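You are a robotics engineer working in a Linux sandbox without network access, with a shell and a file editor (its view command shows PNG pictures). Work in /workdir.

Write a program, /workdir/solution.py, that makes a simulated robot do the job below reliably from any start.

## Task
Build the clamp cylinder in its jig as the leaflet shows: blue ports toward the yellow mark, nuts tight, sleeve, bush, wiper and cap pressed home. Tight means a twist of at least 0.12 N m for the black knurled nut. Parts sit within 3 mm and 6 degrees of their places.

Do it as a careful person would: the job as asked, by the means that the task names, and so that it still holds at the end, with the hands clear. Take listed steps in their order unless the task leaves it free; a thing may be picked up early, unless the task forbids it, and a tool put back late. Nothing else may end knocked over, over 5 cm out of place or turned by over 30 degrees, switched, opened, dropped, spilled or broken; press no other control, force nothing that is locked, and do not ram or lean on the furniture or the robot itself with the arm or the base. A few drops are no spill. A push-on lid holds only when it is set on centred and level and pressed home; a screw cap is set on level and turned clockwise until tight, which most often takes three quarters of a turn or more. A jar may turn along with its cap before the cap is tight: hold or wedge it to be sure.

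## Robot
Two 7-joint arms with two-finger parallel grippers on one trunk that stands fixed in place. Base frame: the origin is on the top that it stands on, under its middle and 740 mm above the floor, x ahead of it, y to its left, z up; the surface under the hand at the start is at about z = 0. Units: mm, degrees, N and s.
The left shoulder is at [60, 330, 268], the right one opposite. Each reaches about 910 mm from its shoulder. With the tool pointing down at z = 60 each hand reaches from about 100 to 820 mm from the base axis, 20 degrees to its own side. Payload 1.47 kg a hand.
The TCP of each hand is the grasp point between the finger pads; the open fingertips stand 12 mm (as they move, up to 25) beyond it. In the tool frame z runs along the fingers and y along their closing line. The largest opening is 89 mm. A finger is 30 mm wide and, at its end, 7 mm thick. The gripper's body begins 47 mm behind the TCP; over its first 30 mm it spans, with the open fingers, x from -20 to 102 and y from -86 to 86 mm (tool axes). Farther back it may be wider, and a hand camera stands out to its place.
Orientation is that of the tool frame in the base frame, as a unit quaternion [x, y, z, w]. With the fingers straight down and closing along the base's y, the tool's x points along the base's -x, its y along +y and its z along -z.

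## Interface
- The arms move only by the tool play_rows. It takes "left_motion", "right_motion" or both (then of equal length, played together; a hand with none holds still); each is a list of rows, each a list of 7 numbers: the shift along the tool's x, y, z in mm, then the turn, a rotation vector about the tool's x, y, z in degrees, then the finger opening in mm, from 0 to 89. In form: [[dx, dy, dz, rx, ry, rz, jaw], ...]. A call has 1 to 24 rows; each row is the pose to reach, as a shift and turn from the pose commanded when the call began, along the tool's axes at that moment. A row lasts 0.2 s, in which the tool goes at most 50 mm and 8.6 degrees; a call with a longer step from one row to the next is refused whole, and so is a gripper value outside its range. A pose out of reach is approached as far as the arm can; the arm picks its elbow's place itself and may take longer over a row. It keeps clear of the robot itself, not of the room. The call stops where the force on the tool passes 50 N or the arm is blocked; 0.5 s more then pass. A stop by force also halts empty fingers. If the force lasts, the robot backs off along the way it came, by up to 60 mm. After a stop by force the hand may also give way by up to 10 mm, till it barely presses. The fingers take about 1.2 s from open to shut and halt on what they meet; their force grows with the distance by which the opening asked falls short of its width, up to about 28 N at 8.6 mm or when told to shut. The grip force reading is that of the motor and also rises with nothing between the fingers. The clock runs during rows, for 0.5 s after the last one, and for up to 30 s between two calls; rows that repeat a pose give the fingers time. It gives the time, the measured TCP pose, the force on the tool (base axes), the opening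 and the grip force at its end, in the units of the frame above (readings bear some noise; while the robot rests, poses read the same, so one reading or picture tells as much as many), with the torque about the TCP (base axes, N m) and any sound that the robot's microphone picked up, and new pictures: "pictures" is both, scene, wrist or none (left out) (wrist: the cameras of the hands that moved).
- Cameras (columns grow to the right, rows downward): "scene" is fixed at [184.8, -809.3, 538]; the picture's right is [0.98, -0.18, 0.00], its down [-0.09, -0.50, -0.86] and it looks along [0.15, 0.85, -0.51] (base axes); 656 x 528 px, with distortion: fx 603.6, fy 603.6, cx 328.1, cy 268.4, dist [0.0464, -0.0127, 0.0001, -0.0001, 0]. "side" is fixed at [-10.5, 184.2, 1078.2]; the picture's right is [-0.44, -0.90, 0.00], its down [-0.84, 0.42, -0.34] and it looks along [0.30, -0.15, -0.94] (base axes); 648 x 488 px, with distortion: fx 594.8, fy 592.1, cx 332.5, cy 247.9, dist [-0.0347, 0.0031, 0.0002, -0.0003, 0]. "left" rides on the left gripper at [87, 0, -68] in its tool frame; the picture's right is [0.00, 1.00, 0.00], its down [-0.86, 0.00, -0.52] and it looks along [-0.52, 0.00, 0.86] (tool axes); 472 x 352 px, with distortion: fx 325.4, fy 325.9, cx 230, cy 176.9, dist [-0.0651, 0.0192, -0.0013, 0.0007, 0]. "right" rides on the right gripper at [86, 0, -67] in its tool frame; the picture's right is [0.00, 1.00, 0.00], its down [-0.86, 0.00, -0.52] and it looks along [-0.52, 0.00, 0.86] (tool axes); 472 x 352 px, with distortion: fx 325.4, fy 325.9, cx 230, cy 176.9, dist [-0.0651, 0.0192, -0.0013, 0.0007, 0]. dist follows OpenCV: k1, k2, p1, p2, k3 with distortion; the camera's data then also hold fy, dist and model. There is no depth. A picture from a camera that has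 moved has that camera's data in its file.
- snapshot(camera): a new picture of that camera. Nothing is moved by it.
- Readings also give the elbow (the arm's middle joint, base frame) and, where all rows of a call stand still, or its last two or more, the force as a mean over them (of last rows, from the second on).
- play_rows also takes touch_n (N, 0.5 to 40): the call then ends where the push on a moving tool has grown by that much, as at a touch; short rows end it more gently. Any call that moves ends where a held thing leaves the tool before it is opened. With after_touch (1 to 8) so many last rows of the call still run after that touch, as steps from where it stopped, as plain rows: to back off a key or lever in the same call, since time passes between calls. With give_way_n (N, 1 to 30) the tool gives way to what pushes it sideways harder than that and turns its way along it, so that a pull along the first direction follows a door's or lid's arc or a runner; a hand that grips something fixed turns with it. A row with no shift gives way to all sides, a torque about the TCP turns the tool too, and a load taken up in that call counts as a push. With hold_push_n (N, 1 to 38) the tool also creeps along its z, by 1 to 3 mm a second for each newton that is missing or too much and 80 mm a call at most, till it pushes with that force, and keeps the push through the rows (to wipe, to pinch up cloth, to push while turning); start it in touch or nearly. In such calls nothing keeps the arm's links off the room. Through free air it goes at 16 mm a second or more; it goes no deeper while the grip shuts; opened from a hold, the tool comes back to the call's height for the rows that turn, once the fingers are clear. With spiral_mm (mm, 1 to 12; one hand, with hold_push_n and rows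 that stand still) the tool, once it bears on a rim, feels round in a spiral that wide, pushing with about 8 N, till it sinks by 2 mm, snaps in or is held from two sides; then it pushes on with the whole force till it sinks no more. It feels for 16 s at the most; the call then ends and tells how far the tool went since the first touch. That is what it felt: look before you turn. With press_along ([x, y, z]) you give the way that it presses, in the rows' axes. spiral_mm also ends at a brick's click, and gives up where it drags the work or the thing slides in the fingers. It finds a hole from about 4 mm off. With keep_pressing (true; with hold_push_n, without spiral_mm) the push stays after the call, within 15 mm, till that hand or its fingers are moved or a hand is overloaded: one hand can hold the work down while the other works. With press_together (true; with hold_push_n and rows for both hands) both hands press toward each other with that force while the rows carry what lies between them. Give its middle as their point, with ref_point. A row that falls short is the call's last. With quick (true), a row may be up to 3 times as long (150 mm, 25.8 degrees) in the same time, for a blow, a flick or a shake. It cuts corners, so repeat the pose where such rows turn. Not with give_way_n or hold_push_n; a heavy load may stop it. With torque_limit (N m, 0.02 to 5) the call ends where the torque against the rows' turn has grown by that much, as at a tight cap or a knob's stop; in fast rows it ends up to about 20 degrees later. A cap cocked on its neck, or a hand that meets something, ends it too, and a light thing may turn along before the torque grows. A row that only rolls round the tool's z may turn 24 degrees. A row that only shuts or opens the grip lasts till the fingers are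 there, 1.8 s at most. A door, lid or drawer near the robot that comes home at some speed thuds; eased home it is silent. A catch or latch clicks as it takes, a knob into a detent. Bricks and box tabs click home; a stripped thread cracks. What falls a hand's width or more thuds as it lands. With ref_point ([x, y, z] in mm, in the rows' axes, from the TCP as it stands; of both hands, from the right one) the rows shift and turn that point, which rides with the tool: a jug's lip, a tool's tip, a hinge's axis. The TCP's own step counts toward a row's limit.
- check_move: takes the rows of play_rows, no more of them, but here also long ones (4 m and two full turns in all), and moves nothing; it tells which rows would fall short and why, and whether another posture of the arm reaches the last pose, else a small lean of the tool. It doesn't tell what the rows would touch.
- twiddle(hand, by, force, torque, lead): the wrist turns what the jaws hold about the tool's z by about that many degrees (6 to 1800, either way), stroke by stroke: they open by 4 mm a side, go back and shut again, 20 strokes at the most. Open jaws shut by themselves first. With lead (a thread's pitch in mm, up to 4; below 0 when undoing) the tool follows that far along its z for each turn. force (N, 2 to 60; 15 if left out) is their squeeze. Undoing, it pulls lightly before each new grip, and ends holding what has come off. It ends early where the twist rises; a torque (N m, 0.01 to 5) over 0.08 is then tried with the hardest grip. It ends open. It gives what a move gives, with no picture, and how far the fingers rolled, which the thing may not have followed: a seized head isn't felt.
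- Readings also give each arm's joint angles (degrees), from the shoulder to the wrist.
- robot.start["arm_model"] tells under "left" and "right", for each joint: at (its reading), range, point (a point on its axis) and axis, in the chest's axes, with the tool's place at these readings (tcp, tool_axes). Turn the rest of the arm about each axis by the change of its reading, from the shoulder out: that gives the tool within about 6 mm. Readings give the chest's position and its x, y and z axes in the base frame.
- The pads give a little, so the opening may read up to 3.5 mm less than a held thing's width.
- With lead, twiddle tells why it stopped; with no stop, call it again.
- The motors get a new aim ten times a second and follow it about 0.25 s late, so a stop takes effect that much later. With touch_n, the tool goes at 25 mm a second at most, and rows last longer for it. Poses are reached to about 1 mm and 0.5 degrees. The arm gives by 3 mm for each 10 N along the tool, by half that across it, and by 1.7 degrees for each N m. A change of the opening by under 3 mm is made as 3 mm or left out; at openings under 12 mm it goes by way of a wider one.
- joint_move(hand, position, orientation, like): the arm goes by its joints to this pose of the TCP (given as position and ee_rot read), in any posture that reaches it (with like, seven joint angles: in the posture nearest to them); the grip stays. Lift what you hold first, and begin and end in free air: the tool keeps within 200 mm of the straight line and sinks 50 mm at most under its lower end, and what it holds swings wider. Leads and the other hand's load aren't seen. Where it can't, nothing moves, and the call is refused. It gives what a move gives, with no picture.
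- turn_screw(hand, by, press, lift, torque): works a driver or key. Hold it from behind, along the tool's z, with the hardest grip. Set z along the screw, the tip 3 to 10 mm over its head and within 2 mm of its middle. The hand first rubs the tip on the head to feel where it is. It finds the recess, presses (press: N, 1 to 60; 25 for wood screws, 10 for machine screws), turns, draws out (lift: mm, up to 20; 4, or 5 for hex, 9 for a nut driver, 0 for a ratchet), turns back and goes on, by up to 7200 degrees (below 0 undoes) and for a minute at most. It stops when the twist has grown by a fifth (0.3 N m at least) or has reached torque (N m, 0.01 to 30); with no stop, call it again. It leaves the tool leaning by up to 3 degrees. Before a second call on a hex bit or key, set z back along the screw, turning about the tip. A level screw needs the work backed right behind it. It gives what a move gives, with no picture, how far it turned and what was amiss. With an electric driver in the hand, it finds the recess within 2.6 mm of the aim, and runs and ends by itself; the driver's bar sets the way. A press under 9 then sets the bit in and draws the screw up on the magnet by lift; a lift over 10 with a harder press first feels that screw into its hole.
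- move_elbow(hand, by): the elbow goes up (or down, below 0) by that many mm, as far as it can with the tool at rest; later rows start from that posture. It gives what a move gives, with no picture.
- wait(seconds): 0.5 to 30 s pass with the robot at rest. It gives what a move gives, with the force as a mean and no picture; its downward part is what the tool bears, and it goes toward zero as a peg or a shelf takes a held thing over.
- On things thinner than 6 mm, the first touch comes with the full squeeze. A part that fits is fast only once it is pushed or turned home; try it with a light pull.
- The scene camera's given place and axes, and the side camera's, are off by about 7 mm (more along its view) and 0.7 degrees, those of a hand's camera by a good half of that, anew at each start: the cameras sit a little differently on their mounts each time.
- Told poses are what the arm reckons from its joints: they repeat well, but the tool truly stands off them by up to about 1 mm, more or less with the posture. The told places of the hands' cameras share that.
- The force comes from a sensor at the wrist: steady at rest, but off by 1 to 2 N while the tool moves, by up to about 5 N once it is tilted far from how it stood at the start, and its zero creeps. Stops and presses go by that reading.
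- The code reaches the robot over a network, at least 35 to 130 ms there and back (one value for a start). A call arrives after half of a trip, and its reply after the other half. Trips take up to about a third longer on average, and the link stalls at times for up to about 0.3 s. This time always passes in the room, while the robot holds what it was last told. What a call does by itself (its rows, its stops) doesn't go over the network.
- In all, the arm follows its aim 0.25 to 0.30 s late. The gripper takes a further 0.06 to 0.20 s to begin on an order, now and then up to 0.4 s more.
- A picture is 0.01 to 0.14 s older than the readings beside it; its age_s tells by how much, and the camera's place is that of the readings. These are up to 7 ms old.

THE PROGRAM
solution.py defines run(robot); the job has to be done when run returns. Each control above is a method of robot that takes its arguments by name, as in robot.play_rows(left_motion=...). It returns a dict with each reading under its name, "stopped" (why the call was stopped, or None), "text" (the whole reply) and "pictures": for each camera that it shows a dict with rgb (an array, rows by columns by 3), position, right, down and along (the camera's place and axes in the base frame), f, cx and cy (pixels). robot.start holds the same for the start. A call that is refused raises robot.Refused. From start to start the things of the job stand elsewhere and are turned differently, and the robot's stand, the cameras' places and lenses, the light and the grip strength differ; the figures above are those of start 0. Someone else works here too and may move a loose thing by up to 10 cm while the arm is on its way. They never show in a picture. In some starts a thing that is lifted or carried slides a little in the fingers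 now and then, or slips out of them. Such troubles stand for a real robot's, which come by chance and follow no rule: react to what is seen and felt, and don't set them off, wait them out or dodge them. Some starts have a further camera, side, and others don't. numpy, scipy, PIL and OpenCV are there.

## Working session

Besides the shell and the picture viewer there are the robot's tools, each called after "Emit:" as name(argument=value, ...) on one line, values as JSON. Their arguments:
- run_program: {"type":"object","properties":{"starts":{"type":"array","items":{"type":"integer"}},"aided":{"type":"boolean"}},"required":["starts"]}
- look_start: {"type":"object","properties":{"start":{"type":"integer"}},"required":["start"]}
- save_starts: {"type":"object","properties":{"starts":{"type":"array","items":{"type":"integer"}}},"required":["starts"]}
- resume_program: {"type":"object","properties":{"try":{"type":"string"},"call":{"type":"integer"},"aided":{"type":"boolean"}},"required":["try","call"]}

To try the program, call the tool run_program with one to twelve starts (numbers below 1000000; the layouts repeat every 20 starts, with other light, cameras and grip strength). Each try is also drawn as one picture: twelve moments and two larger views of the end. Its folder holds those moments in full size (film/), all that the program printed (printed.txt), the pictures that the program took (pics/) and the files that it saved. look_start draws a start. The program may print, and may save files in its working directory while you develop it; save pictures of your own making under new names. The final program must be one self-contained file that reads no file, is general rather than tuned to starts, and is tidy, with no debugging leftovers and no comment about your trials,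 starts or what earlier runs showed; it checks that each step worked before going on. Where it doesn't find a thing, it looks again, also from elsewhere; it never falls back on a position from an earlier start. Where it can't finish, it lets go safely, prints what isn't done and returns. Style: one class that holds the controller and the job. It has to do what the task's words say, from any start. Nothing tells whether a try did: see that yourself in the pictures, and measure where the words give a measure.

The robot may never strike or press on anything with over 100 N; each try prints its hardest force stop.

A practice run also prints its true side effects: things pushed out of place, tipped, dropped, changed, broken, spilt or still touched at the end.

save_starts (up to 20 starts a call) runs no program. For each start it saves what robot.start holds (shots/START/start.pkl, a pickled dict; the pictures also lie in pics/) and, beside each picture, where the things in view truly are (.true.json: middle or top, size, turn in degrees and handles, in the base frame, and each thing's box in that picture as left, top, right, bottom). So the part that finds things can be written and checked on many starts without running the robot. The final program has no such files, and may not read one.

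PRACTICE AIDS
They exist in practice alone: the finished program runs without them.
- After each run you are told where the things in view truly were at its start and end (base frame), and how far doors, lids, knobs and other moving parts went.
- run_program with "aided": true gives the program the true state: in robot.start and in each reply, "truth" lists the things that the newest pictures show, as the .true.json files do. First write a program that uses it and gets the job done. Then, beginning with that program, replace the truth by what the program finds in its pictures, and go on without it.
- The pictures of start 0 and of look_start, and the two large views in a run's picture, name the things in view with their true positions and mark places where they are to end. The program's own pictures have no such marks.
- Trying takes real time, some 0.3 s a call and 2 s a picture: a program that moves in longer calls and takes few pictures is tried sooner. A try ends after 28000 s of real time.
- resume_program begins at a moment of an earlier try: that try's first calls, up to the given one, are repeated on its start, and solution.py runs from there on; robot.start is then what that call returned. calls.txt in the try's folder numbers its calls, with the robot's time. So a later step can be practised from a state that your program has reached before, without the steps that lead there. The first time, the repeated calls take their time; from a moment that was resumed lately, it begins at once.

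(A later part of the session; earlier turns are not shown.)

```bash
cd /workdir && cat devaid.py tmp/full.py; cat tmp/ev.sh; cat tmp/lint.py
```

```text
import pickle, time, sys, traceback, os
np.set_printoptions(precision=1,suppress=True,linewidth=200)
class _P(pickle.Pickler):
    def reducer_override(self,o):
        if isinstance(o,SimpleNamespace):
            d=dict(vars(o))
            if 'image' in d:
                d['scale']=max(1,d['image'].max()/255); d['image']=cv2.imencode('.png',(d['image']/d['scale']).round().astype(np.uint8),[cv2.IMWRITE_PNG_COMPRESSION,1])[1]; d.pop('blocked',None)
            return (SimpleNamespace,(),d)
        return NotImplemented
def dump(name,obj):
    with open(name+'.pkl','wb') as f: _P(f).dump(obj)
def undump(path):
    made=[]
    def mk():
        made.append(Record()); return made[-1]
    class U(pickle.Unpickler):
        def find_class(self,m,n): return mk if n=='SimpleNamespace' else super().find_class(m,n)
    o=U(open(path,'rb')).load()
    for v in made:
        if hasattr(v,'image'):
            v.image=v.image.astype(np.float32) if v.image.ndim==3 else cv2.imdecode(v.image,1).astype(np.float32)*np.float32(v.scale)
            if not hasattr(v,'blocked'): v.blocked=finger_mask(v)
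    return o
def L(*a):
    with open('log.txt','a') as f: print(*a,file=f)
def show(b,h,tag=''):
    l=b.state; p,R=b.pose(h)
    L('   ',tag,'t',l['time'],p,'e',(p-b.aim[h][0]).round(1),'F',l[h+'_force'],'T',l[h+'_ft_torque'],'w',l[h+'_grip_width'],(l['stopped'] or '')[:60])
class Counter:
    """counts robot calls"""
    def __init__(s,r,n=0): s._r=r; s.n=n; s.start=r.start; s.Refused=r.Refused
    def __getattr__(s,k):
        f=getattr(s._r,k)
        def g(**a):
            s.n+=1
            try: return f(**a)
            except s.Refused as e:
                L('      REFUSED',k,str(e)[:110]); raise
        return g
TNAME={'end cover':'end cover','piston rod':'piston rod','black gasket':'gasket','blue piston seal':'blue seal','white guide ring':'white ring','dark piston plate':'piston plate','cylinder barrel':'barrel','rod cover':'rod cover','brass cushion sleeve':'sleeve','bronze rod bush':'bush','green wiper ring':'wiper','red thread cap':'cap','black knurled nut':'nut'}
def brief(a):
    if isinstance(a,SimpleNamespace):
        if hasattr(a,'image'): return f'view{getattr(a,"k","")}'
        if hasattr(a,'lean'): return f'grasp({getattr(a,"hand","")} yaw{a.yaw:.0f} lean{a.lean} aside{a.aside} d{a.depth:.1f} o{a.opening} c{a.cost:.1f})'
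        if hasattr(a,'name') and hasattr(a,'position'): return f'{a.name}@{a.position} z{a.axes[:,2].round(2).tolist()}'
        if hasattr(a,'name'): return a.name
        return '{'+' '.join(f'{k}={brief(v)}' for k,v in vars(a).items() if k not in('axes','posture','seat','views'))+'}'
    if callable(a): return 'fn'
    if isinstance(a,(list,tuple)): return '['+','.join(map(brief,a[:4]))+']'
    if isinstance(a,(float,np.floating)): return f'{a:.2f}'
    if isinstance(a,np.ndarray) and a.size>7: return 'arr'
    return str(a)
QUIET={'call','pose','force','opening','play','move','shift','grip','posture','carried','high_over','rise','view_of','look','on_jig','arm_bases','things','obstacles','missing','seat','ways_to_seat','ways_aside','in_reach','arm_model','joint_move','swing','still_held','build','roll','doubt','go_over','grasp_to_move','shielded','run','free_seats','seen_by','see_held','lost_part','seat_below','spot_costs','ways_to_drag'}
LAST={}
def _spy(name,f):
    def g(*a,**k):
        r=f(*a,**k); LAST[name]=(a,r); return r
    return g
refit=_spy('refit',refit); shows_in_place=_spy('shows',shows_in_place)
class Dev(CylinderBuilder):
    stack=[]; nview=0; keep=True; cpu=0
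    def call(s,control,**k):
        try: r=super().call(control,**k)
        except Lost:
            L('      LOST',s.state['time'],control,s.state['stopped'],s.held.name,s.pose(s.held.hand)[0],s.opening(s.held.hand),s.state.get('heard')); raise
        if r.get('heard'): L('      HEARD',r['time'],r.get('heard'))
        if r.get('stopped') and 'as much as was asked' not in r['stopped'] : L('      STOPPED',r['time'],control,r['stopped'][:100])
        return r
    def look(s,camera):
        r=s.robot.snapshot(camera=camera); v=s.view_of(r['pictures'][camera],camera)
        v.truth=r.get('truth'); v.tag='/'.join(s.stack); v.time=s.state['time']; v.k=Dev.nview; Dev.nview+=1
        v.step=len(s.built); s.last_view=v
        if s.keep and 'survey' not in s.stack:
            os.makedirs('v',exist_ok=True)
            dump(f'v/{v.k:03d}',dict(view=v,held=s.held,loose=[Record(**{**vars(p),'views':[]}) for p in s.loose],built=s.built,jig=s.jig,jig_by=s.jig_by,floors=s.furniture.floors))
            T=''
            if v.truth and s.jig:
                T=' '.join(f"{TNAME.get(t['name'],t['name'])[:7]}{(np.array(t['centre'])-s.jig.middle).round(1).tolist()}t{t['tilt']:.0f}" for t in v.truth if apart(t['centre'],s.jig.middle)<45 and (t['centre'][2]>100 or s.built and TNAME.get(t['name'])==s.built[-1].name))
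            L('  '*len(s.stack)+f'look {v.k} {camera}',T)
        return v
    def cp(s,name):
        d={k:v for k,v in vars(s).items() if k not in('robot','views','last_view')}
        d['state']={k:v for k,v in d['state'].items() if k!='pictures'}
        dump(f'cp_{s.robot.n}',d); L('CP',name,'call',s.robot.n,'t',s.state['time'])
        if not os.path.exists('views.pkl'): dump('views',s.views)
    def build(s):
        try: return super().build()
        except Exception as e:
            L(traceback.format_exc())
            if not isinstance(e,Unfinished): print('CRASH',traceback.format_exc().splitlines()[-3:])
            raise
    def clear_jig(s):
        s.cp('clear'); return super().clear_jig()
    def install(s,step):
        s.cp(step.name); return super().install(step)
def _wrap(name):
    f=getattr(Dev,name)
    def g(s,*a,**k):
        quiet='survey' in s.stack or name in('come_down','park','feel','measure','follow_slide','sight','let_go','lower','look_at','push_down')
        ind='  '*len(s.stack)
        if not quiet: L(f'{ind}{name}({", ".join(map(brief,a))}) t{s.state["time"]:.0f}')
        if name=='follow_slide': s.nom=s.held.position.copy(),s.held.axes.copy()
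        s.stack.append(name); c=time.process_time()
        try: r=f(s,*a,**k)
        finally: s.stack.pop()
        if name=='feel': show(s,a[0],ind+f'feel->{r} to {a[1]}')
        elif name=='measure':
            T=[t for t in (a[1].truth or []) if TNAME.get(t['name'])==a[0].name]; e=min([a[0].position-t['centre'] for t in T]+[np.full(3,99.)],key=np.linalg.norm)
            L(ind+'measure',r,brief(a[0]),f'm{LAST["refit"][1].match:.2f} n{LAST["refit"][1].seen} err',e)
        elif name=='sight':
            T=[t for t in s.last_view.truth or [] if TNAME.get(t['name'])==a[1].name]; t=min(T,key=lambda t:np.linalg.norm(t['centre']-a[1].position),default=None)
            L(ind+'SIGHT',a[1].name,'v',s.last_view.k,' | '.join(f'm{F.match:.2f} t{F.tilt:.0f} {F.position-a[1].position}' for F in [LAST['shows'][0][1]]+[r]*(r is not None and r is not LAST['shows'][0][1])),'true',t and (t['centre']-a[1].position),t and t['tilt'],'->',r and (r.amiss,round(r.tilt)))
        elif name=='follow_slide':
            h=s.held; L(ind+'SLIDE',h.name,'w',h.width,s.opening(h.hand),(h.position-s.nom[0]),Rotation.from_matrix(h.axes@s.nom[1].T).as_rotvec(degrees=True))
        elif name=='come_down' and not r: L(ind+'come_down FAILED',a[0],a[1])
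        elif not quiet and (r is not None): L(f'{ind}{name} -> {brief(r)} cpu{time.process_time()-c:.1f}')
        return r
    setattr(Dev,name,g)
for _n,_f in list(vars(CylinderBuilder).items()):
    if callable(_f) and not _n.startswith('_') and _n not in QUIET: _wrap(_n)
def restore(robot,folder,call,cls=None):
    cls=cls or Dev
    b=cls.__new__(cls); vars(b).update(undump(f'/workdir/runs/{folder}/cp_{call}.pkl')); b.views=undump(f'/workdir/runs/{folder}/views.pkl')
    b.robot=Counter(robot,call); b.state.update(robot.start); return b
def guarded(b,f):
    try: f(); print('DONE t',b.state['time'])
    except Exception as e:
        L(traceback.format_exc()); print('FAIL t',b.state['time'],len(b.built),repr(e)[:200],traceback.format_exc().splitlines()[-3:-1] if not isinstance(e,Unfinished) else '')
def resume(robot,cls=None):
    """restores the checkpoint that fits robot.start"""
    import glob,re
    t=robot.start['time']
    for f in sorted(glob.glob('/workdir/runs/*/log.txt'))[::-1]:
        for m in re.finditer(r'^CP (.*) call (\d+) t ([\d.]+)',open(f).read(),re.M):
            if abs(float(m.group(3))-t)<6:
                folder=f.split('/')[-2]
                if not os.path.exists(f'/workdir/runs/{folder}/cp_{m.group(2)}.pkl'): continue
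                s=undump(f'/workdir/runs/{folder}/cp_{m.group(2)}.pkl')['state']
                if all(np.linalg.norm(np.array(s[h+'_position'])-robot.start[h+'_position'])<4 for h in HANDS):
                    print('resumed',folder,m.group(1),m.group(2)); return restore(robot,folder,int(m.group(2)),cls)
    raise RuntimeError('no checkpoint')
def tail(n=60,w=170):
    import re
    print('\n'.join(re.sub(r' T \[[^]]*\]','',re.sub(' +',' ',l))[:w] for l in open('log.txt').read().splitlines()[-n:]))
def run(robot):
    b=Dev(Counter(robot))
    guarded(b,b.run)
    s=robot.snapshot(camera='scene')
#!/bin/bash
# unusual events of runs
for d in "$@"; do echo "== $d"; awk '/^CP /{step=$2" "$3} /LOST|FAILED|pick -> False|put_aside\(|nudge\(|search\(|free_up\(|measure False|insert -> None|sits -> False|-> None$|Traceback|lose_sight/{ sub(/^ +/,""); print "["step"] "substr($0,1,130)}' /workdir/runs/$d/log.txt | grep -v "^\[ \] search"; done
import ast,builtins,re,sys
src=open('/workdir/work.py').read(); T=ast.parse(src)
stored={n.id for n in ast.walk(T) if isinstance(n,ast.Name) and isinstance(n.ctx,ast.Store)}|{n.name for n in ast.walk(T) if isinstance(n,(ast.FunctionDef,ast.ClassDef))}|{a.arg for n in ast.walk(T) if isinstance(n,ast.arguments) for a in n.args+n.kwonlyargs+[x for x in(n.vararg,n.kwarg) if x]}|{(a.asname or a.name) for n in ast.walk(T) if isinstance(n,(ast.Import,ast.ImportFrom)) for a in n.names}|{n.name for n in ast.walk(T) if isinstance(n,ast.ExceptHandler)}
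loads={n.id for n in ast.walk(T) if isinstance(n,ast.Name) and isinstance(n.ctx,ast.Load)}
print('undefined',loads-stored-set(dir(builtins)))
at=[n for n in ast.walk(T) if isinstance(n,ast.Attribute) and isinstance(n.value,ast.Name) and n.value.id=='self']
meth={n.name for c in T.body if isinstance(c,ast.ClassDef) for n in c.body if isinstance(n,ast.FunctionDef)}
print('self.?',{n.attr for n in at if isinstance(n.ctx,ast.Load)}-{n.attr for n in at if isinstance(n.ctx,ast.Store)}-meth)
top={n.name for n in T.body if isinstance(n,(ast.FunctionDef,ast.ClassDef))}|{t.id for n in T.body if isinstance(n,ast.Assign) for x in n.targets for t in ast.walk(x) if isinstance(t,ast.Name)}
print('unused',top-loads-{'run'},meth-{n.attr for n in ast.walk(T) if isinstance(n,ast.Attribute)}-{'__init__'})
print('long',[i+1 for i,l in enumerate(src.splitlines()) if len(l)>120])
```

```bash
cd /workdir && cat src/10_head.py src/20_geometry.py src/30_camera.py src/35_fit.py src/40_jig.py
```

```text
"""Builds the clamp cylinder in its jig, in the order of the leaflet.

Lengths are in mm, angles in degrees, forces in N, all in the robot's base frame.
"""
import itertools
import math
import re
from types import SimpleNamespace

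import cv2
import numpy as np
from scipy import ndimage
from scipy.optimize import least_squares
from scipy.spatial.transform import Rotation

HANDS = ("left", "right")
UP = np.array([0.0, 0.0, 1.0])
FLIP = np.diag([1.0, -1.0, -1.0])  # turns a part end over end
OPEN = 89.0
WOOD = np.array([165.0, 125.0, 80.0])  # pictures are balanced so that the bench has this colour
CAMERA_PLACE = np.array([87.0, 0.0, -68.0])  # in the tool frame
CAMERA_AIM = np.array([-0.46, 0.0, 0.888])  # a line of sight that passes clear of the fingers

# Contrasts: weights on red, green and blue that rise from outside a shape to inside it.
DARKER, GREYER, PALER = (-0.33, -0.33, -0.33), (-0.485, 0.0, 1.0), (-1.3, 0.0, 1.3)

BENCH = (-60, -900), (950, 900)  # two corners of the area in which parts are looked for
JIG_TOP = 10.0
TRAY_TOP = 18.0


class Record(SimpleNamespace):
    """Named values, compared by identity."""

    __eq__, __ne__, __hash__ = object.__eq__, object.__ne__, object.__hash__


# ---------------------------------------------------------------- geometry

def wrap(angle, period=360.0):
    return (angle + period / 2) % period - period / 2


def unit(vector):
    return np.asarray(vector, float) / np.linalg.norm(vector, axis=-1, keepdims=True)


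def heading(angle):
    return np.array([math.cos(math.radians(angle)), math.sin(math.radians(angle)), 0.0])


def bearing(vector):
    return math.degrees(math.atan2(vector[1], vector[0]))


def turn_z(angle):
    return Rotation.from_euler("z", angle, degrees=True).as_matrix()


def at_height(point, z):
    return np.array([point[0], point[1], z], float)


def apart(a, b):
    """Distance between two points, seen from above."""
    return math.hypot(a[0] - b[0], a[1] - b[1])


def tool_axes(yaw, lean=0.0):
    """Tool frame with the camera facing `yaw`; a positive lean raises the camera."""
    return turn_z(yaw) @ Rotation.from_euler("y", 180 + lean, degrees=True).as_matrix()


def finger_reach(opening):
    """How far the fingertips stand beyond the TCP: they swing on 55 mm links."""
    return math.sqrt(55.0 ** 2 - ((opening - 18.0) / 2) ** 2) - 29.7


def box(xs, ys, zs):
    return np.array([[x, y, z] for x in xs for y in ys for z in zs], float)


def circle(radius, z=0.0, count=48):
    angles = np.arange(count) * 2 * np.pi / count
    return np.c_[radius * np.cos(angles), radius * np.sin(angles), np.full(count, z)]


def cylinder(radius, low, high, count=48):
    return np.vstack([circle(radius, low, count), circle(radius, high, count)])


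# ---------------------------------------------------------------- arm kinematics

def forward_kinematics(arm, angles):
    """Joint places, joint axes, TCP and tool axes for each row of joint angles."""
    turn, shift = np.tile(np.eye(3), (len(angles), 1, 1)), np.tile(arm.chest, (len(angles), 1))
    places, axes = [], []
    for k, (point, axis) in enumerate(zip(arm.point, arm.axis)):
        places.append(turn @ point + shift)
        axes.append(turn @ axis)
        step = Rotation.from_rotvec(np.outer(angles[:, k] - arm.at[k], axis), degrees=True)
        turn = turn @ step.as_matrix()
        shift = places[-1] - turn @ point
    return np.stack(places, 1), np.stack(axes, 1), turn @ arm.tcp + shift, turn @ arm.tool


def posture_cost(arm, angles):
    """Cost and its gradient: the elbow likes to be up, and every joint off its stops."""
    weights = np.array([0, 0, 1, 0, 0.3, 0, 0.1]) / 90.0 ** 2
    low = np.maximum(arm.range[:, 0] + 25 - angles, 0) / 15
    high = np.maximum(angles - arm.range[:, 1] + 25, 0) / 15
    cost = (weights * angles ** 2 + low ** 2 + high ** 2).sum(1)
    return cost, 2 * weights * angles + 2 * (high - low) / 15


def inverse_kinematics(arm, positions, frames, seeds=None):
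    """Joint angles for each pose, their cost (inf where out of reach) and the joints' places."""
    if seeds is None:
        sense = arm.axis[0, 2]
        out = positions - 200 * frames[:, :, 2] - arm.point[0]
        azimuth = np.degrees(np.arctan2(out[:, 1], out[:, 0]))
        yaw = np.degrees(np.arctan2(-frames[:, 0, 1], frames[:, 1, 1]))
        seeds = np.tile([0.0, 5, 0, 110, 0, 70, 0], (len(positions), 1))
        seeds[:, 0] = sense * azimuth
        seeds[:, 6] = np.clip(wrap(sense * (azimuth - yaw) - 180), -160, 160)
    angles = np.array(seeds, float)
    for step in range(41):
        places, axes, tcp, tool = forward_kinematics(arm, angles)
        twist = Rotation.from_matrix(frames @ tool.transpose(0, 2, 1)).as_rotvec()
        error = np.c_[(positions - tcp) / 250, twist]
        if step == 40:
            break
        jacobian = np.concatenate([np.cross(axes, tcp[:, None] - places) / 250, axes], 2)
        normal = jacobian.transpose(0, 2, 1) @ jacobian + 2e-3 * np.eye(6)
        drift = np.clip(-posture_cost(arm, angles)[1] * (8.0 if step < 32 else 0.0), -0.15, 0.15)
        wanted = error - np.einsum("nji,nj->ni", jacobian, drift)
        change = np.degrees(drift + (jacobian @ np.linalg.solve(normal, wanted[..., None]))[..., 0])
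        change *= np.minimum(1, 20 / (np.abs(change).max(1, keepdims=True) + 1e-9))
        angles = np.clip(angles + change, arm.range[:, 0] + 3, arm.range[:, 1] - 3)
    cost = np.where(np.linalg.norm(error, axis=1) < 0.004, posture_cost(arm, angles)[0], np.inf)
    return angles, cost, places


# ---------------------------------------------------------------- cameras

def make_view(picture, camera):
    left, _, right = np.linalg.svd([picture["right"], picture["down"], picture["along"]])
    origin, axes = np.array(picture["position"], float), left @ right
    return Record(camera=camera, image=picture["rgb"].astype(np.float32), origin=origin, axes=axes,
                  told_origin=origin, told_axes=axes,
                  focal=np.array([picture["f"], picture.get("fy", picture["f"])]),
                  centre=np.array([picture["cx"], picture["cy"]]),
                  distortion=np.array(picture.get("dist", np.zeros(5)), float))


def remount(view, mount):
    """Corrects a view by its camera's mounting error: a shift, and a turn in mm at 200 mm."""
    view.origin = view.told_origin + mount[:3] @ view.told_axes
    view.axes = Rotation.from_rotvec(mount[3:6] / 200).as_matrix() @ view.told_axes


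def project(view, points):
    local = (np.asarray(points, float) - view.origin) @ view.axes.T
    depth = np.maximum(local[..., 2], 1e-3)
    x, y = np.clip(local[..., 0] / depth, -1.5, 1.5), np.clip(local[..., 1] / depth, -1.5, 1.5)
    k1, k2, p1, p2, k3 = view.distortion
    r = x * x + y * y
    gain = 1 + r * (k1 + r * (k2 + r * k3))
    bent = [x * gain + 2 * p1 * x * y + p2 * (r + 2 * x * x),
            y * gain + p1 * (r + 2 * y * y) + 2 * p2 * x * y]
    return np.stack(bent, -1) * view.focal + view.centre


def back_project(view, pixels, z):
    """The points at height z that the pixels show."""
    plain = (np.asarray(pixels, float).reshape(-1, 1, 2) - view.centre) / view.focal
    plain = cv2.undistortPoints(plain, np.eye(3), view.distortion).reshape(-1, 2)
    rays = np.c_[plain, np.ones(len(plain))] @ view.axes
    return view.origin + rays * ((z - view.origin[2]) / np.minimum(rays[:, 2], -1e-3))[:, None]


def in_picture(view, pixels, margin=3):
    size = np.array(view.image.shape[1::-1])
    return np.all((pixels > margin) & (pixels < size - 1 - margin), axis=-1)


def sample(image, pixels):
    flat = pixels.reshape(-1, 2).astype(np.float32)
    flat = np.pad(flat, ((0, -len(flat) % 256 or 256), (0, 0))).reshape(-1, 256, 2)
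    values = cv2.remap(image, flat, None, cv2.INTER_LINEAR, borderMode=cv2.BORDER_REPLICATE)
    values = values.reshape(-1, *image.shape[2:])[:pixels.size // 2]
    return values.reshape(pixels.shape[:-1] + image.shape[2:])


def tones(colours):
    """Redness, blueness and lightness as log ratios; the bench has about 0.27, -0.43 and 0."""
    r, g, b = np.moveaxis(np.log(np.maximum(colours, 0) + 4), -1, 0)
    return r - g, b - g, np.log(np.maximum(colours, 0).max(-1) + 4) - math.log(WOOD[0] + 4)


def bench_colour(view):
    """The bench's colour as this camera sees it, or None where it hardly shows."""
    grid = box(np.arange(50, 750, 10), np.arange(-700, 700, 10), [0])
    pixels = project(view, grid)
    colours = sample(view.image, pixels[in_picture(view, pixels)])
    red, blue, _ = tones(colours)
    wooden = (red > 0.1) & (red < 0.6) & (blue > -0.8) & (blue < -0.2) & (red - blue > 0.5)
    return np.median(colours[wooden], axis=0) if wooden.sum() > 100 else None


def ramp(value, start, end):
    return np.clip((value - start) / (end - start), 0, 1)


def likeness(colours, name):
    """How well colours fit a colour's name, from 0 to 1."""
    red, blue, light = tones(colours)
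    neutral = ramp(blue - red, -0.48, -0.28) * ramp(blue - red, 0.3, 0.12) * ramp(red, -0.2, -0.1)
    return {
        "wood": lambda: ramp(blue - red, -0.35, -0.48) * ramp(red, 0.45, 0.36) * ramp(blue, -0.62, -0.5),
        "grey": lambda: neutral * ramp(light, -1.05, -0.8),
        "white": lambda: neutral * ramp(light, -0.25, 0),
        "dark": lambda: ramp(light, -0.7, -1.05) * ramp(np.abs(red) + np.abs(blue), 0.55, 0.35),
        "shadow": lambda: ramp(light, -0.45, -0.9),
        "blue": lambda: ramp(blue, 0.05, 0.25) * ramp(red, 0.1, -0.1),
        "green": lambda: ramp(red, -0.1, -0.3) * ramp(blue, 0, -0.2),
        "brass": lambda: ramp(blue, -0.5, -0.7) * ramp(red, 0.48, 0.36),
        "bronze": lambda: ramp(red, 0.33, 0.48) * ramp(blue, -0.22, -0.36),
        "red": lambda: ramp(red, 0.6, 0.85) * ramp(blue, -0.4, -0.28),
        "yellow": lambda: ramp(blue, -0.7, -0.9) * ramp(np.abs(red - 0.22), 0.33, 0.23) * (light > -0.9),
        "maroon": lambda: ramp(np.abs(red - 0.62), 0.42, 0.32) * (blue > -0.25) * (np.abs(light + 0.75) < 0.65),
        "cream": lambda: ramp(red, 0.3, 0.2) * ramp(light, -0.6, -0.4),
    }[name]().astype(np.float32)


def blobs(mask, least):
    """The pixels of each connected patch of a mask."""
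    count, labels, stats, _ = cv2.connectedComponentsWithStats(mask.astype(np.uint8))
    found = []
    for k in range(1, count):
        left, top, width, height, area = stats[k]
        if area >= least:
            rows, columns = np.nonzero(labels[top:top + height, left:left + width] == k)
            found.append(np.c_[columns + left, rows + top].astype(float))
    return found


# ---------------------------------------------------------------- fitting shapes to edges

def outline(view, corners, gap=3.0):
    """Points along the silhouette of a convex body, with their outward normals in the picture.

    Each point is given as (corner, next corner, share of the way between them).
    """
    pixels = project(view, corners)
    first = cv2.convexHull(pixels.astype(np.float32), returnPoints=False).ravel()
    second = np.roll(first, -1)
    sides = pixels[second] - pixels[first]
    lengths = np.linalg.norm(sides, axis=1) + 1e-9
    ends = np.r_[0, np.cumsum(lengths)]
    along = np.arange(gap / 2, ends[-1], gap)
    side = np.searchsorted(ends, along) - 1
    normals = np.c_[sides[:, 1], -sides[:, 0]] / lengths[:, None]
    normals *= np.sign(np.sum(normals * (pixels[first] - pixels.mean(0))))
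    return first[side], second[side], (along - ends[side]) / lengths[side], normals[side]


def find_edges(view, pixels, normals, contrast, reach):
    """Offset and strength of the best edge along each normal.

    `contrast` weighs the colour inside against that outside; None takes any change.
    """
    steps = np.arange(-reach - 1.5, reach + 1.6, 0.5)
    profile = sample(view.image, pixels[:, None] + steps[:, None] * normals[:, None])
    change = (profile[:, :-4] + profile[:, 1:-3] - profile[:, 3:-1] - profile[:, 4:]) / 2
    change = np.linalg.norm(change, axis=2) / 1.7 if contrast is None else change @ np.array(contrast)
    steps = steps[2:-2]
    best = np.argmax((change * (1 - 0.4 * (steps / reach) ** 2))[:, 1:-1], axis=1) + 1
    before, peak, after = (change[np.arange(len(best)), best + k] for k in (-1, 0, 1))
    fine = np.clip(0.5 * (before - after) / np.minimum(before - 2 * peak + after, -1e-6), -1, 1)
    is_peak = (peak >= before - 1) & (peak >= after - 1)
    return steps[best] + 0.5 * fine, np.where(is_peak, peak, 0)


def match_edges(view, bodies, reach, least=8.0, gap=2.5, ignore_fingers=True):
    """Pairs the outlines of (corners, contrast) bodies with the picture's edges near them."""
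    columns, base, seen = [], 0, 0
    for corners, contrast in bodies:
        first, second, share, normals = outline(view, corners, gap)
        pixels = project(view, corners[first] + share[:, None] * (corners[second] - corners[first]))
        visible = in_picture(view, pixels)
        if ignore_fingers:
            visible &= sample(view.blocked, pixels) == 0
        offsets, strengths = find_edges(view, pixels, normals, contrast, reach)
        keep = visible & (strengths > least)
        columns.append([a[keep] for a in (first + base, second + base, share, normals,
                                          pixels + offsets[:, None] * normals, strengths)])
        base, seen = base + len(corners), seen + visible.sum()
    first, second, share, normals, targets, strengths = map(np.concatenate, zip(*columns))
    return Record(first=first, second=second, share=share[:, None], normals=normals, targets=targets,
                  strengths=strengths, seen=seen)


def edge_errors(view, bodies, match):
    corners = np.vstack([corners for corners, _ in bodies])
    points = corners[match.first] + match.share * (corners[match.second] - corners[match.first])
    return np.sum((project(view, points) - match.targets) * match.normals, axis=1)


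def placed(bodies, position, axes):
    return [(corners @ axes.T + position, contrast) for corners, contrast in bodies]


def soften(errors, scale):
    """Errors whose squares add up to a loss that gives little weight to outliers."""
    return np.sign(errors) * scale * np.sqrt(np.log1p((errors / scale) ** 2))


# ---------------------------------------------------------------- the fingers in a hand's pictures

def finger_bodies(opening):
    """The fingers' silhouettes in the tool frame."""
    pad, tip = opening / 2, finger_reach(opening)
    corners = np.array([[-13.4, pad, tip - 22], [-13.4, pad, tip - 2.9], [13.4, pad, tip - 2.9],
                        [15, pad + 1.8, tip - 2], [15, pad + 8.2, tip - 2], [15, pad + 8.2, tip - 11]])
    return [(corners * [1, side, 1], DARKER) for side in (-1, 1)]


def finger_mask(view):
    """Where the fingers hide the scene."""
    mask = np.zeros(view.image.shape[:2], np.uint8)
    if view.camera in HANDS:
        pad, tip = view.opening / 2, finger_reach(view.opening)
        finger = np.vstack([box((-15.5, 16), (pad - 1, pad + 8.5), [tip + 0.5]),
                            box((-15.5, 16), (pad - 1, pad + 15), [tip - 30]),
                            box((-15.5, 16), (pad - 3, pad + 30), [tip - 60])])
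        for side in (-1, 1):
            pixels = project(view, finger * [1, side, 1] @ view.tool[1].T + view.tool[0])
            cv2.fillConvexPoly(mask, cv2.convexHull(pixels.round().astype(np.int32)), 255)
    return mask


def in_tool_frame(view):
    """The same view with the tool as its frame."""
    position, axes = view.tool
    return Record(**{**vars(view), "origin": axes.T @ (view.origin - position), "axes": view.axes @ axes,
                     "told_origin": CAMERA_PLACE, "told_axes": view.told_axes @ axes,
                     "tool": (np.zeros(3), np.eye(3))})


def fit(views, bodies, position, axes, spread, reaches=(6, 3, 2), least=8.0, tolerance=0.9):
    """The pose at which the bodies' outlines best match the pictures' edges.

    `spread` tells how far the guess may be off: along x, y and z, and in turns about them.
    """
    spread = np.maximum(np.array(spread, float), 1e-3)

    def pose(x):
        return position + x[:3], Rotation.from_rotvec(x[3:], degrees=True).as_matrix() @ axes

    def errors(x, matches, scale):
        shape = placed(bodies, *pose(x * spread))
        return np.concatenate([soften(edge_errors(view, shape, match), scale)
                               for view, match in zip(views, matches)] + [x])

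    x = np.zeros(6)
    for reach in reaches:
        matches = [match_edges(view, placed(bodies, *pose(x * spread)), reach, least) for view in views]
        x = least_squares(errors, x, args=(matches, max(0.5, reach / 5)), max_nfev=6).x
    shape = placed(bodies, *pose(x * spread))
    close = sum(np.sum(np.abs(edge_errors(view, shape, match)) < tolerance) for view, match in zip(views, matches))
    seen = sum(match.seen for match in matches)
    position, axes = pose(x * spread)
    return Record(position=position, axes=axes, match=close / (seen + 5), seen=seen,
                  tilt=math.degrees(math.acos(np.clip(axes[2, 2], -1, 1))))


def turned(*profile, count=40):
    """A convex body of revolution from (radius, height) pairs."""
    return np.vstack([circle(radius, z, count) for radius, z in profile])


# ---------------------------------------------------------------- the jig

def jig_bodies():
    """Convex pieces of the jig round its middle, the label toward -x, each with its contrast."""
    bodies = [(box((-75, 60), (-70, 70), (0, JIG_TOP)), DARKER),
              (box((-70.5, -48.5), (-35, 35), (JIG_TOP, JIG_TOP + 0.2)), (0.4, 0.6, 0))]
    profile = ((29.6, JIG_TOP), (40, JIG_TOP), (40, 22), (31.5, 22), (29.6, 17))
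    for quarter in range(4):
        for side in (-18.1, 18.1):
            block = np.array([[x, side + y, z] for x, z in profile for y in (-6.6, 6.6)])
            bodies.append((block @ turn_z(90 * quarter).T, (0, 0.6, 0.4)))
    return bodies


def jig_likeness(view, middle, yaw):
    """The share of the jig's colour pattern that a view shows at this place."""
    blocks = np.array([body[body[:, 2] == 22].mean(0) for body, _ in jig_bodies()[2:]])
    plate = np.vstack([box((-60, -25, 0, 25), (-60, 60), [JIG_TOP]), box([52], (-30, 0, 30), [JIG_TOP]),
                       box((-12, 0, 12), (-12, 0, 12), [JIG_TOP])])
    label = box((-67.5, -51.5), (-30, -15, 0, 15, 30), [JIG_TOP])
    shares = []
    for points, colour in ((blocks, "cream"), (plate, "maroon"), (label, "yellow")):
        pixels = project(view, points @ turn_z(yaw).T + at_height(middle, 0))
        shares.append(np.mean(likeness(sample(view.image, pixels), colour) * in_picture(view, pixels)))
    return 0.3 * shares[0] + 0.5 * shares[1] + 0.2 * shares[2]


def spot_jig(view):
    """(likeness, middle, yaw) of the best match of the jig in a view, found from its label."""
    best = (0.0, None, None)
    yellow = cv2.morphologyEx(likeness(view.image, "yellow"), cv2.MORPH_CLOSE, np.ones((3, 3), np.uint8))
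    for pixels in blobs(yellow > 0.5, 25):
        points = back_project(view, pixels, JIG_TOP)[:, :2]
        centre, size, angle = cv2.minAreaRect(points.astype(np.float32))
        if not (45 < max(size) < 90 and 12 < min(size) < 40 and np.hypot(*centre) < 1000):
            continue
        across = angle + (90 if size[0] > size[1] else 0)
        for yaw in across + np.array([-4, 0, 4, 176, 180, 184]):
            middle = at_height(centre, 0) + 59.5 * heading(yaw)
            best = max(best, (jig_likeness(view, middle, yaw), middle, wrap(yaw)), key=lambda b: b[0])
    return best


def jig_edges(view, jig):
    """The jig's edges in one view, found round its rough place; None where it hardly shows."""
    tops = np.vstack([box((32.5, 39), (side - 5, side, side + 5), [22]) @ turn_z(90 * quarter).T
                      for quarter in range(4) for side in (-18.1, 18.1)])
    middles = jig.middle + box(np.arange(-20, 21, 2), np.arange(-20, 21, 2), [0])
    guesses = []
    for yaw in jig.yaw + np.arange(-6, 7, 2):
        green = sample(view.image, project(view, middles[:, None] + tops @ turn_z(yaw).T))[..., 1].mean(1)
        guesses.append((green.max(), middles[green.argmax()], yaw))
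    _, middle, yaw = max(guesses, key=lambda guess: guess[0])
    if jig_likeness(view, middle, yaw) < 0.6:
        return None
    found = fit([view], jig_bodies(), middle, turn_z(yaw), (3, 3, 8, 1, 1, 2), (5, 3, 2), 12)
    if found.match < 0.45:
        return None
    return match_edges(view, placed(jig_bodies(), found.position, found.axes), 2, 12)


def calibrate(views, jig):
    """A hand camera's mounting error and the jig's place, from the edges of the jig and the fingers."""
    hand_views = [in_tool_frame(view) for view in views[:6]]
    sightings = [(view, jig_edges(view, jig)) for view in views]
    jig_views = [view for view, edges in sightings if edges]
    if len(jig_views) < 2:
        raise Unfinished("the jig could not be measured")
    fingers, pieces = finger_bodies(views[0].opening), jig_bodies()
    guess = np.r_[np.zeros(6), jig.middle[:2], jig.yaw, np.zeros(3 * len(jig_views))]
    spread = np.r_[5, 5, 8, 1.5, 1.5, 1.5, 20, 20, 20, np.full(3 * len(jig_views), 0.5)]

    def arrange(x):
        for view in hand_views + jig_views:
            remount(view, x)
        for view, stray in zip(jig_views, x[9:].reshape(-1, 3)):
            view.origin = view.origin + stray
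        bodies = placed(pieces, at_height(x[6:8], 0), turn_z(x[8]))
        return [(view, bodies) for view in jig_views] + [(view, fingers) for view in hand_views]

    def errors(x, matches, scale):
        edges = [soften(edge_errors(view, bodies, match), scale) * 12 / math.sqrt(len(match.first) + 20)
                 for (view, bodies), match in zip(arrange(x), matches)]
        return np.concatenate(edges + [(x - guess) / spread])

    jig_matches = [edges for _, edges in sightings if edges]
    x = least_squares(errors, guess, args=(jig_matches, 10.0), max_nfev=8).x
    for reach in (16, 8, 4, 2, 2):
        arrange(x)
        matches = [match_edges(view, fingers, reach, 20, ignore_fingers=False) for view in hand_views]
        x = least_squares(errors, x, args=(jig_matches + matches, max(0.4, reach / 6)), max_nfev=8).x
    for view in views:
        remount(view, x)
    return x[:6], at_height(x[6:8], 0), x[8]
```

```bash
cd /workdir && sed -n 1,290p src/45_parts.py
```

```text
# ---------------------------------------------------------------- what the things look like
#
# A kind of thing has its origin in its middle and its z along its axis, upward as it is built in.
#   solids:   upright prisms (x, y, half width, rounding, low, high) that hold it
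#   outlines: (convex corners, contrast) that it shows upright (1), lying (0) and upside down (-1)
#   patterns: (colour, height, area, weight) layers that it shows from above, for each way to lie
#   side:     the height of its middle while it lies, and how far its top then dips

def annulus(inner, outer):
    return lambda x, y: (np.hypot(x, y) >= inner) & (np.hypot(x, y) <= outer)


def border(half_x, half_y, inner, outer, x0=0.0):
    """The band between two distances from a rectangle's edge; negative ones lie inside it."""
    def area(x, y):
        out = np.maximum(np.abs(x - x0) - half_x, np.abs(y) - half_y)
        return (out >= inner) & (out <= outer)
    return area


def at_tie_rods(x, y):
    return np.hypot(np.abs(x) - 22, np.abs(y) - 22) < 3


def square(z, half=29.0, chamfer=3.0):
    return np.vstack([box((-half, half), (chamfer - half, half - chamfer), [z]),
                      box((chamfer - half, half - chamfer), (-half, half), [z])])


def make_kind(height, solids, outlines, patterns, count=1, period=0, side=None, is_ring=False):
    radius = max(half + rounding for _, _, half, rounding, _, _ in solids)
    outlines = {lie: [(corners - UP * height / 2, contrast) for corners, contrast in shapes]
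                for lie, shapes in outlines.items()}
    return Record(height=height, radius=radius, solids=solids, outlines=outlines, patterns=patterns,
                  count=count, period=period, side=side or (radius, 0), is_ring=is_ring)


def ring_kind(colour, contrast, radius, bore, profile, count=1):
    height = profile[-1][1]
    pattern = [(colour, height + 6, annulus(bore + 0.5, radius - 0.5), 1),
               (colour, height + 6, annulus(radius + 3, radius + 7), -1),
               (colour, height + 6, annulus(0, max(bore - 3, 2)), -0.4)]
    on_edge = [(colour, radius, border(height / 2, radius, -99, -0.5), 1),
               (colour, radius, border(height / 2, radius, 8, 14), -1)]
    body = [(turned(*profile), contrast)]
    return make_kind(height, [(0, 0, 0, radius, 0, height)], {1: body, 0: body},
                     {"upright": pattern, "fallen": on_edge}, count, is_ring=True)


def plug_kind(colour, contrast, profile, bore, count=1, stands_on_head=False):
    radius, height = max(r for r, _ in profile), profile[-1][1]
    pattern = [(colour, 0.7 * height, annulus(bore, radius), 1),
               (colour, 0.7 * height, annulus(radius + 6, radius + 10), -1)]
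    body = [(turned(*profile), contrast)]
    outlines = {1: body + [(circle(bore, height), DARKER)] * bool(bore), 0: body}
    if stands_on_head:
        outlines[-1] = body + [(circle(bore, 0), DARKER)]
    return make_kind(height, [(0, 0, 0, radius, 0, height)], outlines, {"either": pattern}, count)


def slab_pattern(z, half_x, half_y, x0=0.0):
    return [("grey", z, border(half_x, half_y, -99, -1, x0), 0.9), ("grey", z, border(half_x, half_y, 8, 16, x0), -0.8)]


TIE_RODS = np.array([[22.0, 22, 0], [-22, -22, 0], [22, -22, 0], [-22, 22, 0]])
PARTS = {
    "end cover": make_kind(
        117, [(0, 0, 26, 3, 0, 20), (0, 0, 0, 20, 20, 29)] + [(x, y, 0, 3, 20, 117) for x, y, _ in TIE_RODS],
        {1: [(square(20), GREYER), (circle(20, 28), None), (circle(8.7, 28), DARKER)]
         + [(circle(2.2, 117, 12) + at, GREYER) for at in TIE_RODS],
         0: [(np.vstack([square(0), square(20)]), contrast) for contrast in (GREYER, PALER)]
         + [(cylinder(2.7, 26, 117, 8) + at, contrast) for at in TIE_RODS for contrast in (PALER, None)]},
        {"upright": [("grey", 20, border(29, 29, -8, -2), 0.5), ("grey", 28, annulus(10, 19), 0.5),
                     ("grey", 20, border(29, 29, 4, 10), -0.8), ("shadow", 27, at_tie_rods, -0.5)],
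         "fallen": slab_pattern(45, 10, 29, -48)
         + [("grey", 49, lambda x, y: border(40, 1.5, -9, 0, 15)(x, abs(y) - 22), 0.4)]},
        period=90, side=(27, 2.5)),
    "rod cover": make_kind(
        27, [(0, 0, 26, 3, 0, 27)],
        {1: [(square(27), GREYER), (circle(9.2, 27), DARKER)] + [(circle(3.7, 27, 16) + at, DARKER) for at in TIE_RODS],
         0: [(np.vstack([square(9), square(27)]), GREYER)],
         -1: [(square(9), GREYER), (circle(6.7, 0), DARKER)] + [(circle(3.7, 9, 16) + at, DARKER) for at in TIE_RODS]},
        {"upright": [("grey", 27, border(29, 29, -16, -2), 0.8), ("grey", 27, border(29, 29, 4, 10), -0.8),
                     ("shadow", 27, at_tie_rods, 0.4)],
         "fallen": slab_pattern(45, 9, 29, 4.5)}, period=90),
    "barrel": make_kind(
        56, [(0, 0, 0, 23.5, 0, 56)],
        {1: [(circle(23.5, 56), GREYER), (circle(20.8, 56), DARKER)], 0: [(cylinder(23.5, 0, 56), GREYER)]},
        {"upright": [("grey", 56, annulus(20.5, 23.5), 1.2), ("grey", 56, annulus(27, 31), -0.6),
                     ("grey", 56, annulus(0, 17), -0.6)],
         "fallen": slab_pattern(30, 28, 22)}),
    "blue seal": ring_kind("blue", (-0.7, 0, 0.7), 19.5, 10.5, [(19, 0), (19.4, 3), (19, 6)]),
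    "white ring": ring_kind("white", (0, 0.3, 0.7), 19.5, 10.5, [(19.4, 6)]),
    "gasket": ring_kind("dark", DARKER, 26, 20.5, [(25.8, 0), (26, 2), (25.8, 4)], count=2),
    "piston plate": ring_kind("dark", DARKER, 19, 6.5, [(18.6, 0), (18.6, 6)]),
    "wiper": ring_kind("green", (-0.6, 1, -0.4), 11.5, 6, [(9, 0), (11.4, 4.5), (11.4, 6.5), (10, 8)]),
    "piston rod": make_kind(
        127, [(0, 0, 0, 19.5, 12, 17), (0, 0, 0, 10, 0, 29), (0, 0, 0, 6, 29, 127)],
        {1: [(cylinder(18.8, 12, 17), GREYER), (circle(4.2, 127), GREYER)],
         0: [(cylinder(19, 12, 17), PALER), (cylinder(5, 116, 127), PALER), (cylinder(6, 30, 114), PALER),
             (cylinder(8, 0, 8), PALER)]},
        {"upright": [("grey", 17, annulus(12, 18.5), 0.7), ("grey", 127, annulus(0, 4), 0.5),
                     ("grey", 17, annulus(23, 28), -0.7), ("grey", 127, annulus(11, 16), -0.3)],
         "lying": [("grey", 17, border(50, 3, -9, 0, 10), 0.8), ("grey", 17, border(3, 14, -9, 0, -47), 0.4),
                   ("grey", 17, border(56, 6, 4, 10, 7), -0.8)]}, side=(13, 7)),
    "bush": plug_kind("bronze", (0.8, -0.8, -0.2), [(9, 0), (13, 12), (13, 23)], 6.5, stands_on_head=True),
    "cap": plug_kind("red", (0.5, -1, 0.3), [(7.8, 0), (7.8, 17), (6.8, 18)], 0),
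    "sleeve": plug_kind("brass", (0.1, 0.2, -1), [(9.7, 0), (10.1, 1), (10.1, 13), (9.7, 14)], 6.8),
    "nut": plug_kind("dark", DARKER, [(7.2, 0), (7.8, 0.7), (7.8, 19.3), (7.2, 20)], 0, count=4),
}

EITHER_END = ("nut", "sleeve", "barrel")  # both ends look alike
TAKEN_FOR = {"piston plate": "gasket", "wiper": "sleeve"}  # what a ring can be mistaken for

# What tells a part in the cylinder: the least match of its outline, and its colour along an arc
# that faces the camera (radius, height over its middle, half angle), with the least share of it.
SIGNS = {
    "gasket": (0.25, "dark", 23.3, 2, 180, 0.28),
    "piston rod": (0.1,),
    "blue seal": (0.4, "blue", 15.5, 3, 180, 0.15),
    "white ring": (0.4, "white", 15.5, 3, 180, 0.4),
    "piston plate": (0.3, "dark", 18.7, 1.5, 24, 0.65),
    "sleeve": (0.18, "brass", 8.5, 7, 180, 0.15),
    "bush": (0.18, "bronze", 12.7, 6, 24, 0.5),
    "wiper": (0.22, "green", 9, 4, 180, 0.15),
    "cap": (0.45,),
}

# The trays: half sizes, the socket (x, y, radius), and the bars and pegs (x, y, half x, half y, top).
BAR_TOP = 26.0
TRAYS = (((85, 135), (42.5, 95, 8.5),
          [(x, y, 6, half, BAR_TOP) for x, y, half in
           ((-42.5, 95, 22), (-42.5, 5, 28), (42.5, 5, 28), (-42.5, -87, 22), (42.5, -87, 22))]),
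         ((105, 65), (-25, 30, 10),
          [(25, 30, 6, 15, BAR_TOP)] + [(x, -30, 2.5, 2.5, 30) for x in (-75, -25, 25, 75)]))
LEAFLET = np.vstack([box((-6, 150), (-228, 228), [0]), box((115, 150), (-228, 228), [280])])


# ---------------------------------------------------------------- solids

def prism(middle, yaw, half_x, half_y, rounding, low, high):
    """An upright solid over a rounded rectangle, as a row of numbers."""
    return [middle[0], middle[1], yaw, half_x, half_y, rounding, low, high]


def loose_part(name, position, axes):
    """A part outside the cylinder. `views` gathers the pictures of one that may rest in any way."""
    return Record(name=name, position=position, axes=axes, either_end=name in EITHER_END, oriented=False,
                  at_start=False, views=[], failures=[])


def lie_of(axes):
    """1 for a part that stands upright, -1 for one upside down, 0 for one that lies."""
    return int(np.sign(axes[2, 2])) if abs(axes[2, 2]) > 0.8 else 0


def is_askew(part):
    """Whether a ring leans on something."""
    return PARTS[part.name].is_ring and abs(part.axes[2, 2]) < 0.99


def solids_of(part):
    """The prisms that hold a part as it lies."""
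    kind, found = PARTS[part.name], []
    for x, y, half, rounding, low, high in kind.solids:
        ends = part.position + (np.array([[x, y, low], [x, y, high]]) - UP * kind.height / 2) @ part.axes.T
        rise = (half + rounding) * np.linalg.norm(part.axes[:2, 2])
        heights = ends[:, 2].min() - rise, ends[:, 2].max() + rise
        if lie_of(part.axes) or kind.is_ring:
            found.append(prism(ends.mean(0), bearing(part.axes[:, 0]), half, half, rounding, *heights))
        else:
            found.append(prism(ends.mean(0), bearing(part.axes[:, 2]), apart(*ends) / 2, half + rounding, 0, *heights))
    return found


def distances(points, solids):
    """How far each point lies outside each prism as seen from above; negative within."""
    x, y, yaw, half_x, half_y, rounding = np.array(solids, np.float32).reshape(-1, 8).T[:6]
    cos, sin = np.cos(np.radians(yaw)), np.sin(np.radians(yaw))
    dx, dy = points[..., :1].astype(np.float32) - x, points[..., 1:2].astype(np.float32) - y
    out_x, out_y = np.abs(dx * cos + dy * sin) - half_x, np.abs(dy * cos - dx * sin) - half_y
    return (np.hypot(np.maximum(out_x, 0), np.maximum(out_y, 0)) + np.minimum(np.maximum(out_x, out_y), 0)
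            - rounding)


def ground_under(points, floors):
    return np.max((distances(points, floors) < 0) * np.array(floors)[:, 7], axis=-1)


def hide(views, corners):
    """Marks what a convex body covers in the views as of no further use."""
    for view in views:
        if np.any((corners - view.origin) @ view.axes[2] > 20):
            cv2.fillConvexPoly(view.blocked, cv2.convexHull(project(view, corners).round().astype(np.int32)), 255)


def hide_solids(views, solids, margin=2.0):
    for x, y, yaw, half_x, half_y, rounding, low, high in solids:
        corners = box((-half_x, half_x), (-half_y, half_y), (low, high)) @ turn_z(yaw).T + [x, y, 0]
        hide(views, (corners[:, None] + circle(rounding + margin, 0, 16)).reshape(-1, 3))


def copies(views):
    """The same views, with masks of their own."""
    return [Record(**{**vars(view), "blocked": view.blocked.copy()}) for view in views]


# ---------------------------------------------------------------- finding things

class Plan:
    """Several views laid over one another, as seen from above at some height over the ground."""

    def __init__(self, views, low, high, cell, floors=None):
        self.views, self.cell = views, cell
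        self.size = 4 * np.ceil((np.array(high) - low) / (4 * cell)).astype(int)
        self.points = box(*(start + cell * np.arange(n) for start, n in zip(low, self.size)), [0])
        self.points = self.points.reshape(*self.size, 3)
        self.shades, self.layers = {}, {}
        if floors:
            self.points[..., 2] = ground_under(self.points, floors)

    def layer(self, colour, z):
        """How much of a colour each cell shows at that height; 0 where no view covers it."""
        if (colour, z) not in self.layers:
            coarse = cv2.resize(self.points, None, fx=0.25, fy=0.25) + UP * z
            total = np.zeros((*self.size, 2), np.float32)
            for k, view in enumerate(self.views):
                pixels = project(view, coarse)
                rows, columns = np.nonzero(in_picture(view, pixels, 0))
                if len(rows) == 0:
                    continue
                if (colour, k) not in self.shades:
                    self.shades[colour, k] = likeness(cv2.GaussianBlur(view.image, (3, 3), 0.6), colour)
                cells = np.s_[rows.min():rows.max() + 1, columns.min():columns.max() + 1]
                weight = (unit(view.origin - coarse[cells])[..., 2] ** 3 * 300 / (view.origin[2] - z)) ** 2
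                pixels, weight = (cv2.resize(a.astype(np.float32), None, fx=4, fy=4) for a in (pixels[cells], weight))
                free = (view.blocked == 0).astype(np.float32)
                seen = cv2.remap(cv2.merge([self.shades[colour, k] * free, free]), pixels, None, cv2.INTER_LINEAR)
                total[tuple(slice(4 * c.start, 4 * c.stop) for c in cells)] += seen * weight[..., None]
            self.layers[colour, z] = total[..., 0] / np.maximum(total[..., 1], 1e-3)
        return self.layers[colour, z]

    def scores(self, pattern, yaw, reach):
        """How well a pattern, which spreads that far, fits at each cell."""
        steps = self.cell * np.arange(-math.ceil(reach / self.cell), math.ceil(reach / self.cell) + 1)
        fine = (steps[:, None] + self.cell * np.array([-0.25, 0.25])).ravel()
        along = heading(yaw)
        x, y = along[0] * fine[:, None] + along[1] * fine, along[0] * fine - along[1] * fine[:, None]
        kernels = {}
        for colour, z, area, weight in pattern:
            kernel = area(x, y).reshape(len(steps), 2, len(steps), 2).mean((1, 3), np.float32)
            kernels[colour, z] = kernels.get((colour, z), 0) + kernel * weight / kernel.sum()
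        return sum(cv2.filter2D(self.layer(*key), -1, kernel, borderType=cv2.BORDER_CONSTANT)
                   for key, kernel in kernels.items())

    def peaks(self, pattern, yaws, reach, count, least, earlier=None):
        """(score, point on the ground, yaw) of the places that fit a pattern best, less what an earlier plan scores."""
        best, best_yaw = np.zeros((2, *self.size), np.float32)
        for yaw in yaws:
            scores = self.scores(pattern, yaw, reach)
            if earlier:
                scores -= np.maximum(cv2.dilate(earlier.scores(pattern, yaw, reach), np.ones((7, 7))), 0)
            best_yaw[scores > best] = yaw
            best = np.maximum(best, scores)
        found = []
        while len(found) < count and best.max() > least:
            row, column = np.unravel_index(best.argmax(), best.shape)
            found.append((best[row, column], self.points[row, column], float(best_yaw[row, column])))
            cv2.circle(best, (int(column), int(row)), round(0.6 * reach / self.cell), 0, -1)
        return found


def best_views(views, point, count=3):
    """The nearest views in which the point shows."""
    def shows(view):
        pixels = project(view, point + circle(8, 0, 6))
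        return np.mean(in_picture(view, pixels, 6) & (sample(view.blocked, pixels) == 0)) > 0.6
    return sorted(filter(shows, views), key=lambda view: np.linalg.norm(view.origin - point))[:count]


def find_furniture(views, jig):
    """The fixed things: floors to lie on, solids to keep off, spots that look like parts, the leaflet."""
    plan = Plan(views, (-100, -900), (1000, 900), 7.0)
    floors = [prism((0, 0), 0, 5000, 5000, 0, 0, 0),
              prism(jig.middle - 7.5 * heading(jig.yaw), jig.yaw, 67.5, 70, 0, 0, JIG_TOP)]
    screws = box((-45, 45), (-55, 55), [0]) @ turn_z(jig.yaw).T + jig.middle
    spots = [prism(screw, 0, 0, 0, 5.5, JIG_TOP, JIG_TOP + 6) for screw in screws]
    solids = spots + [prism(jig.middle + turn_z(jig.yaw + 90 * quarter) @ [34.8, side, 0], jig.yaw + 90 * quarter,
                            5.2, 6.6, 0, JIG_TOP, 22) for quarter in range(4) for side in (-18.1, 18.1)]
    for (half_x, half_y), (x, y, radius), stands in TRAYS:
```

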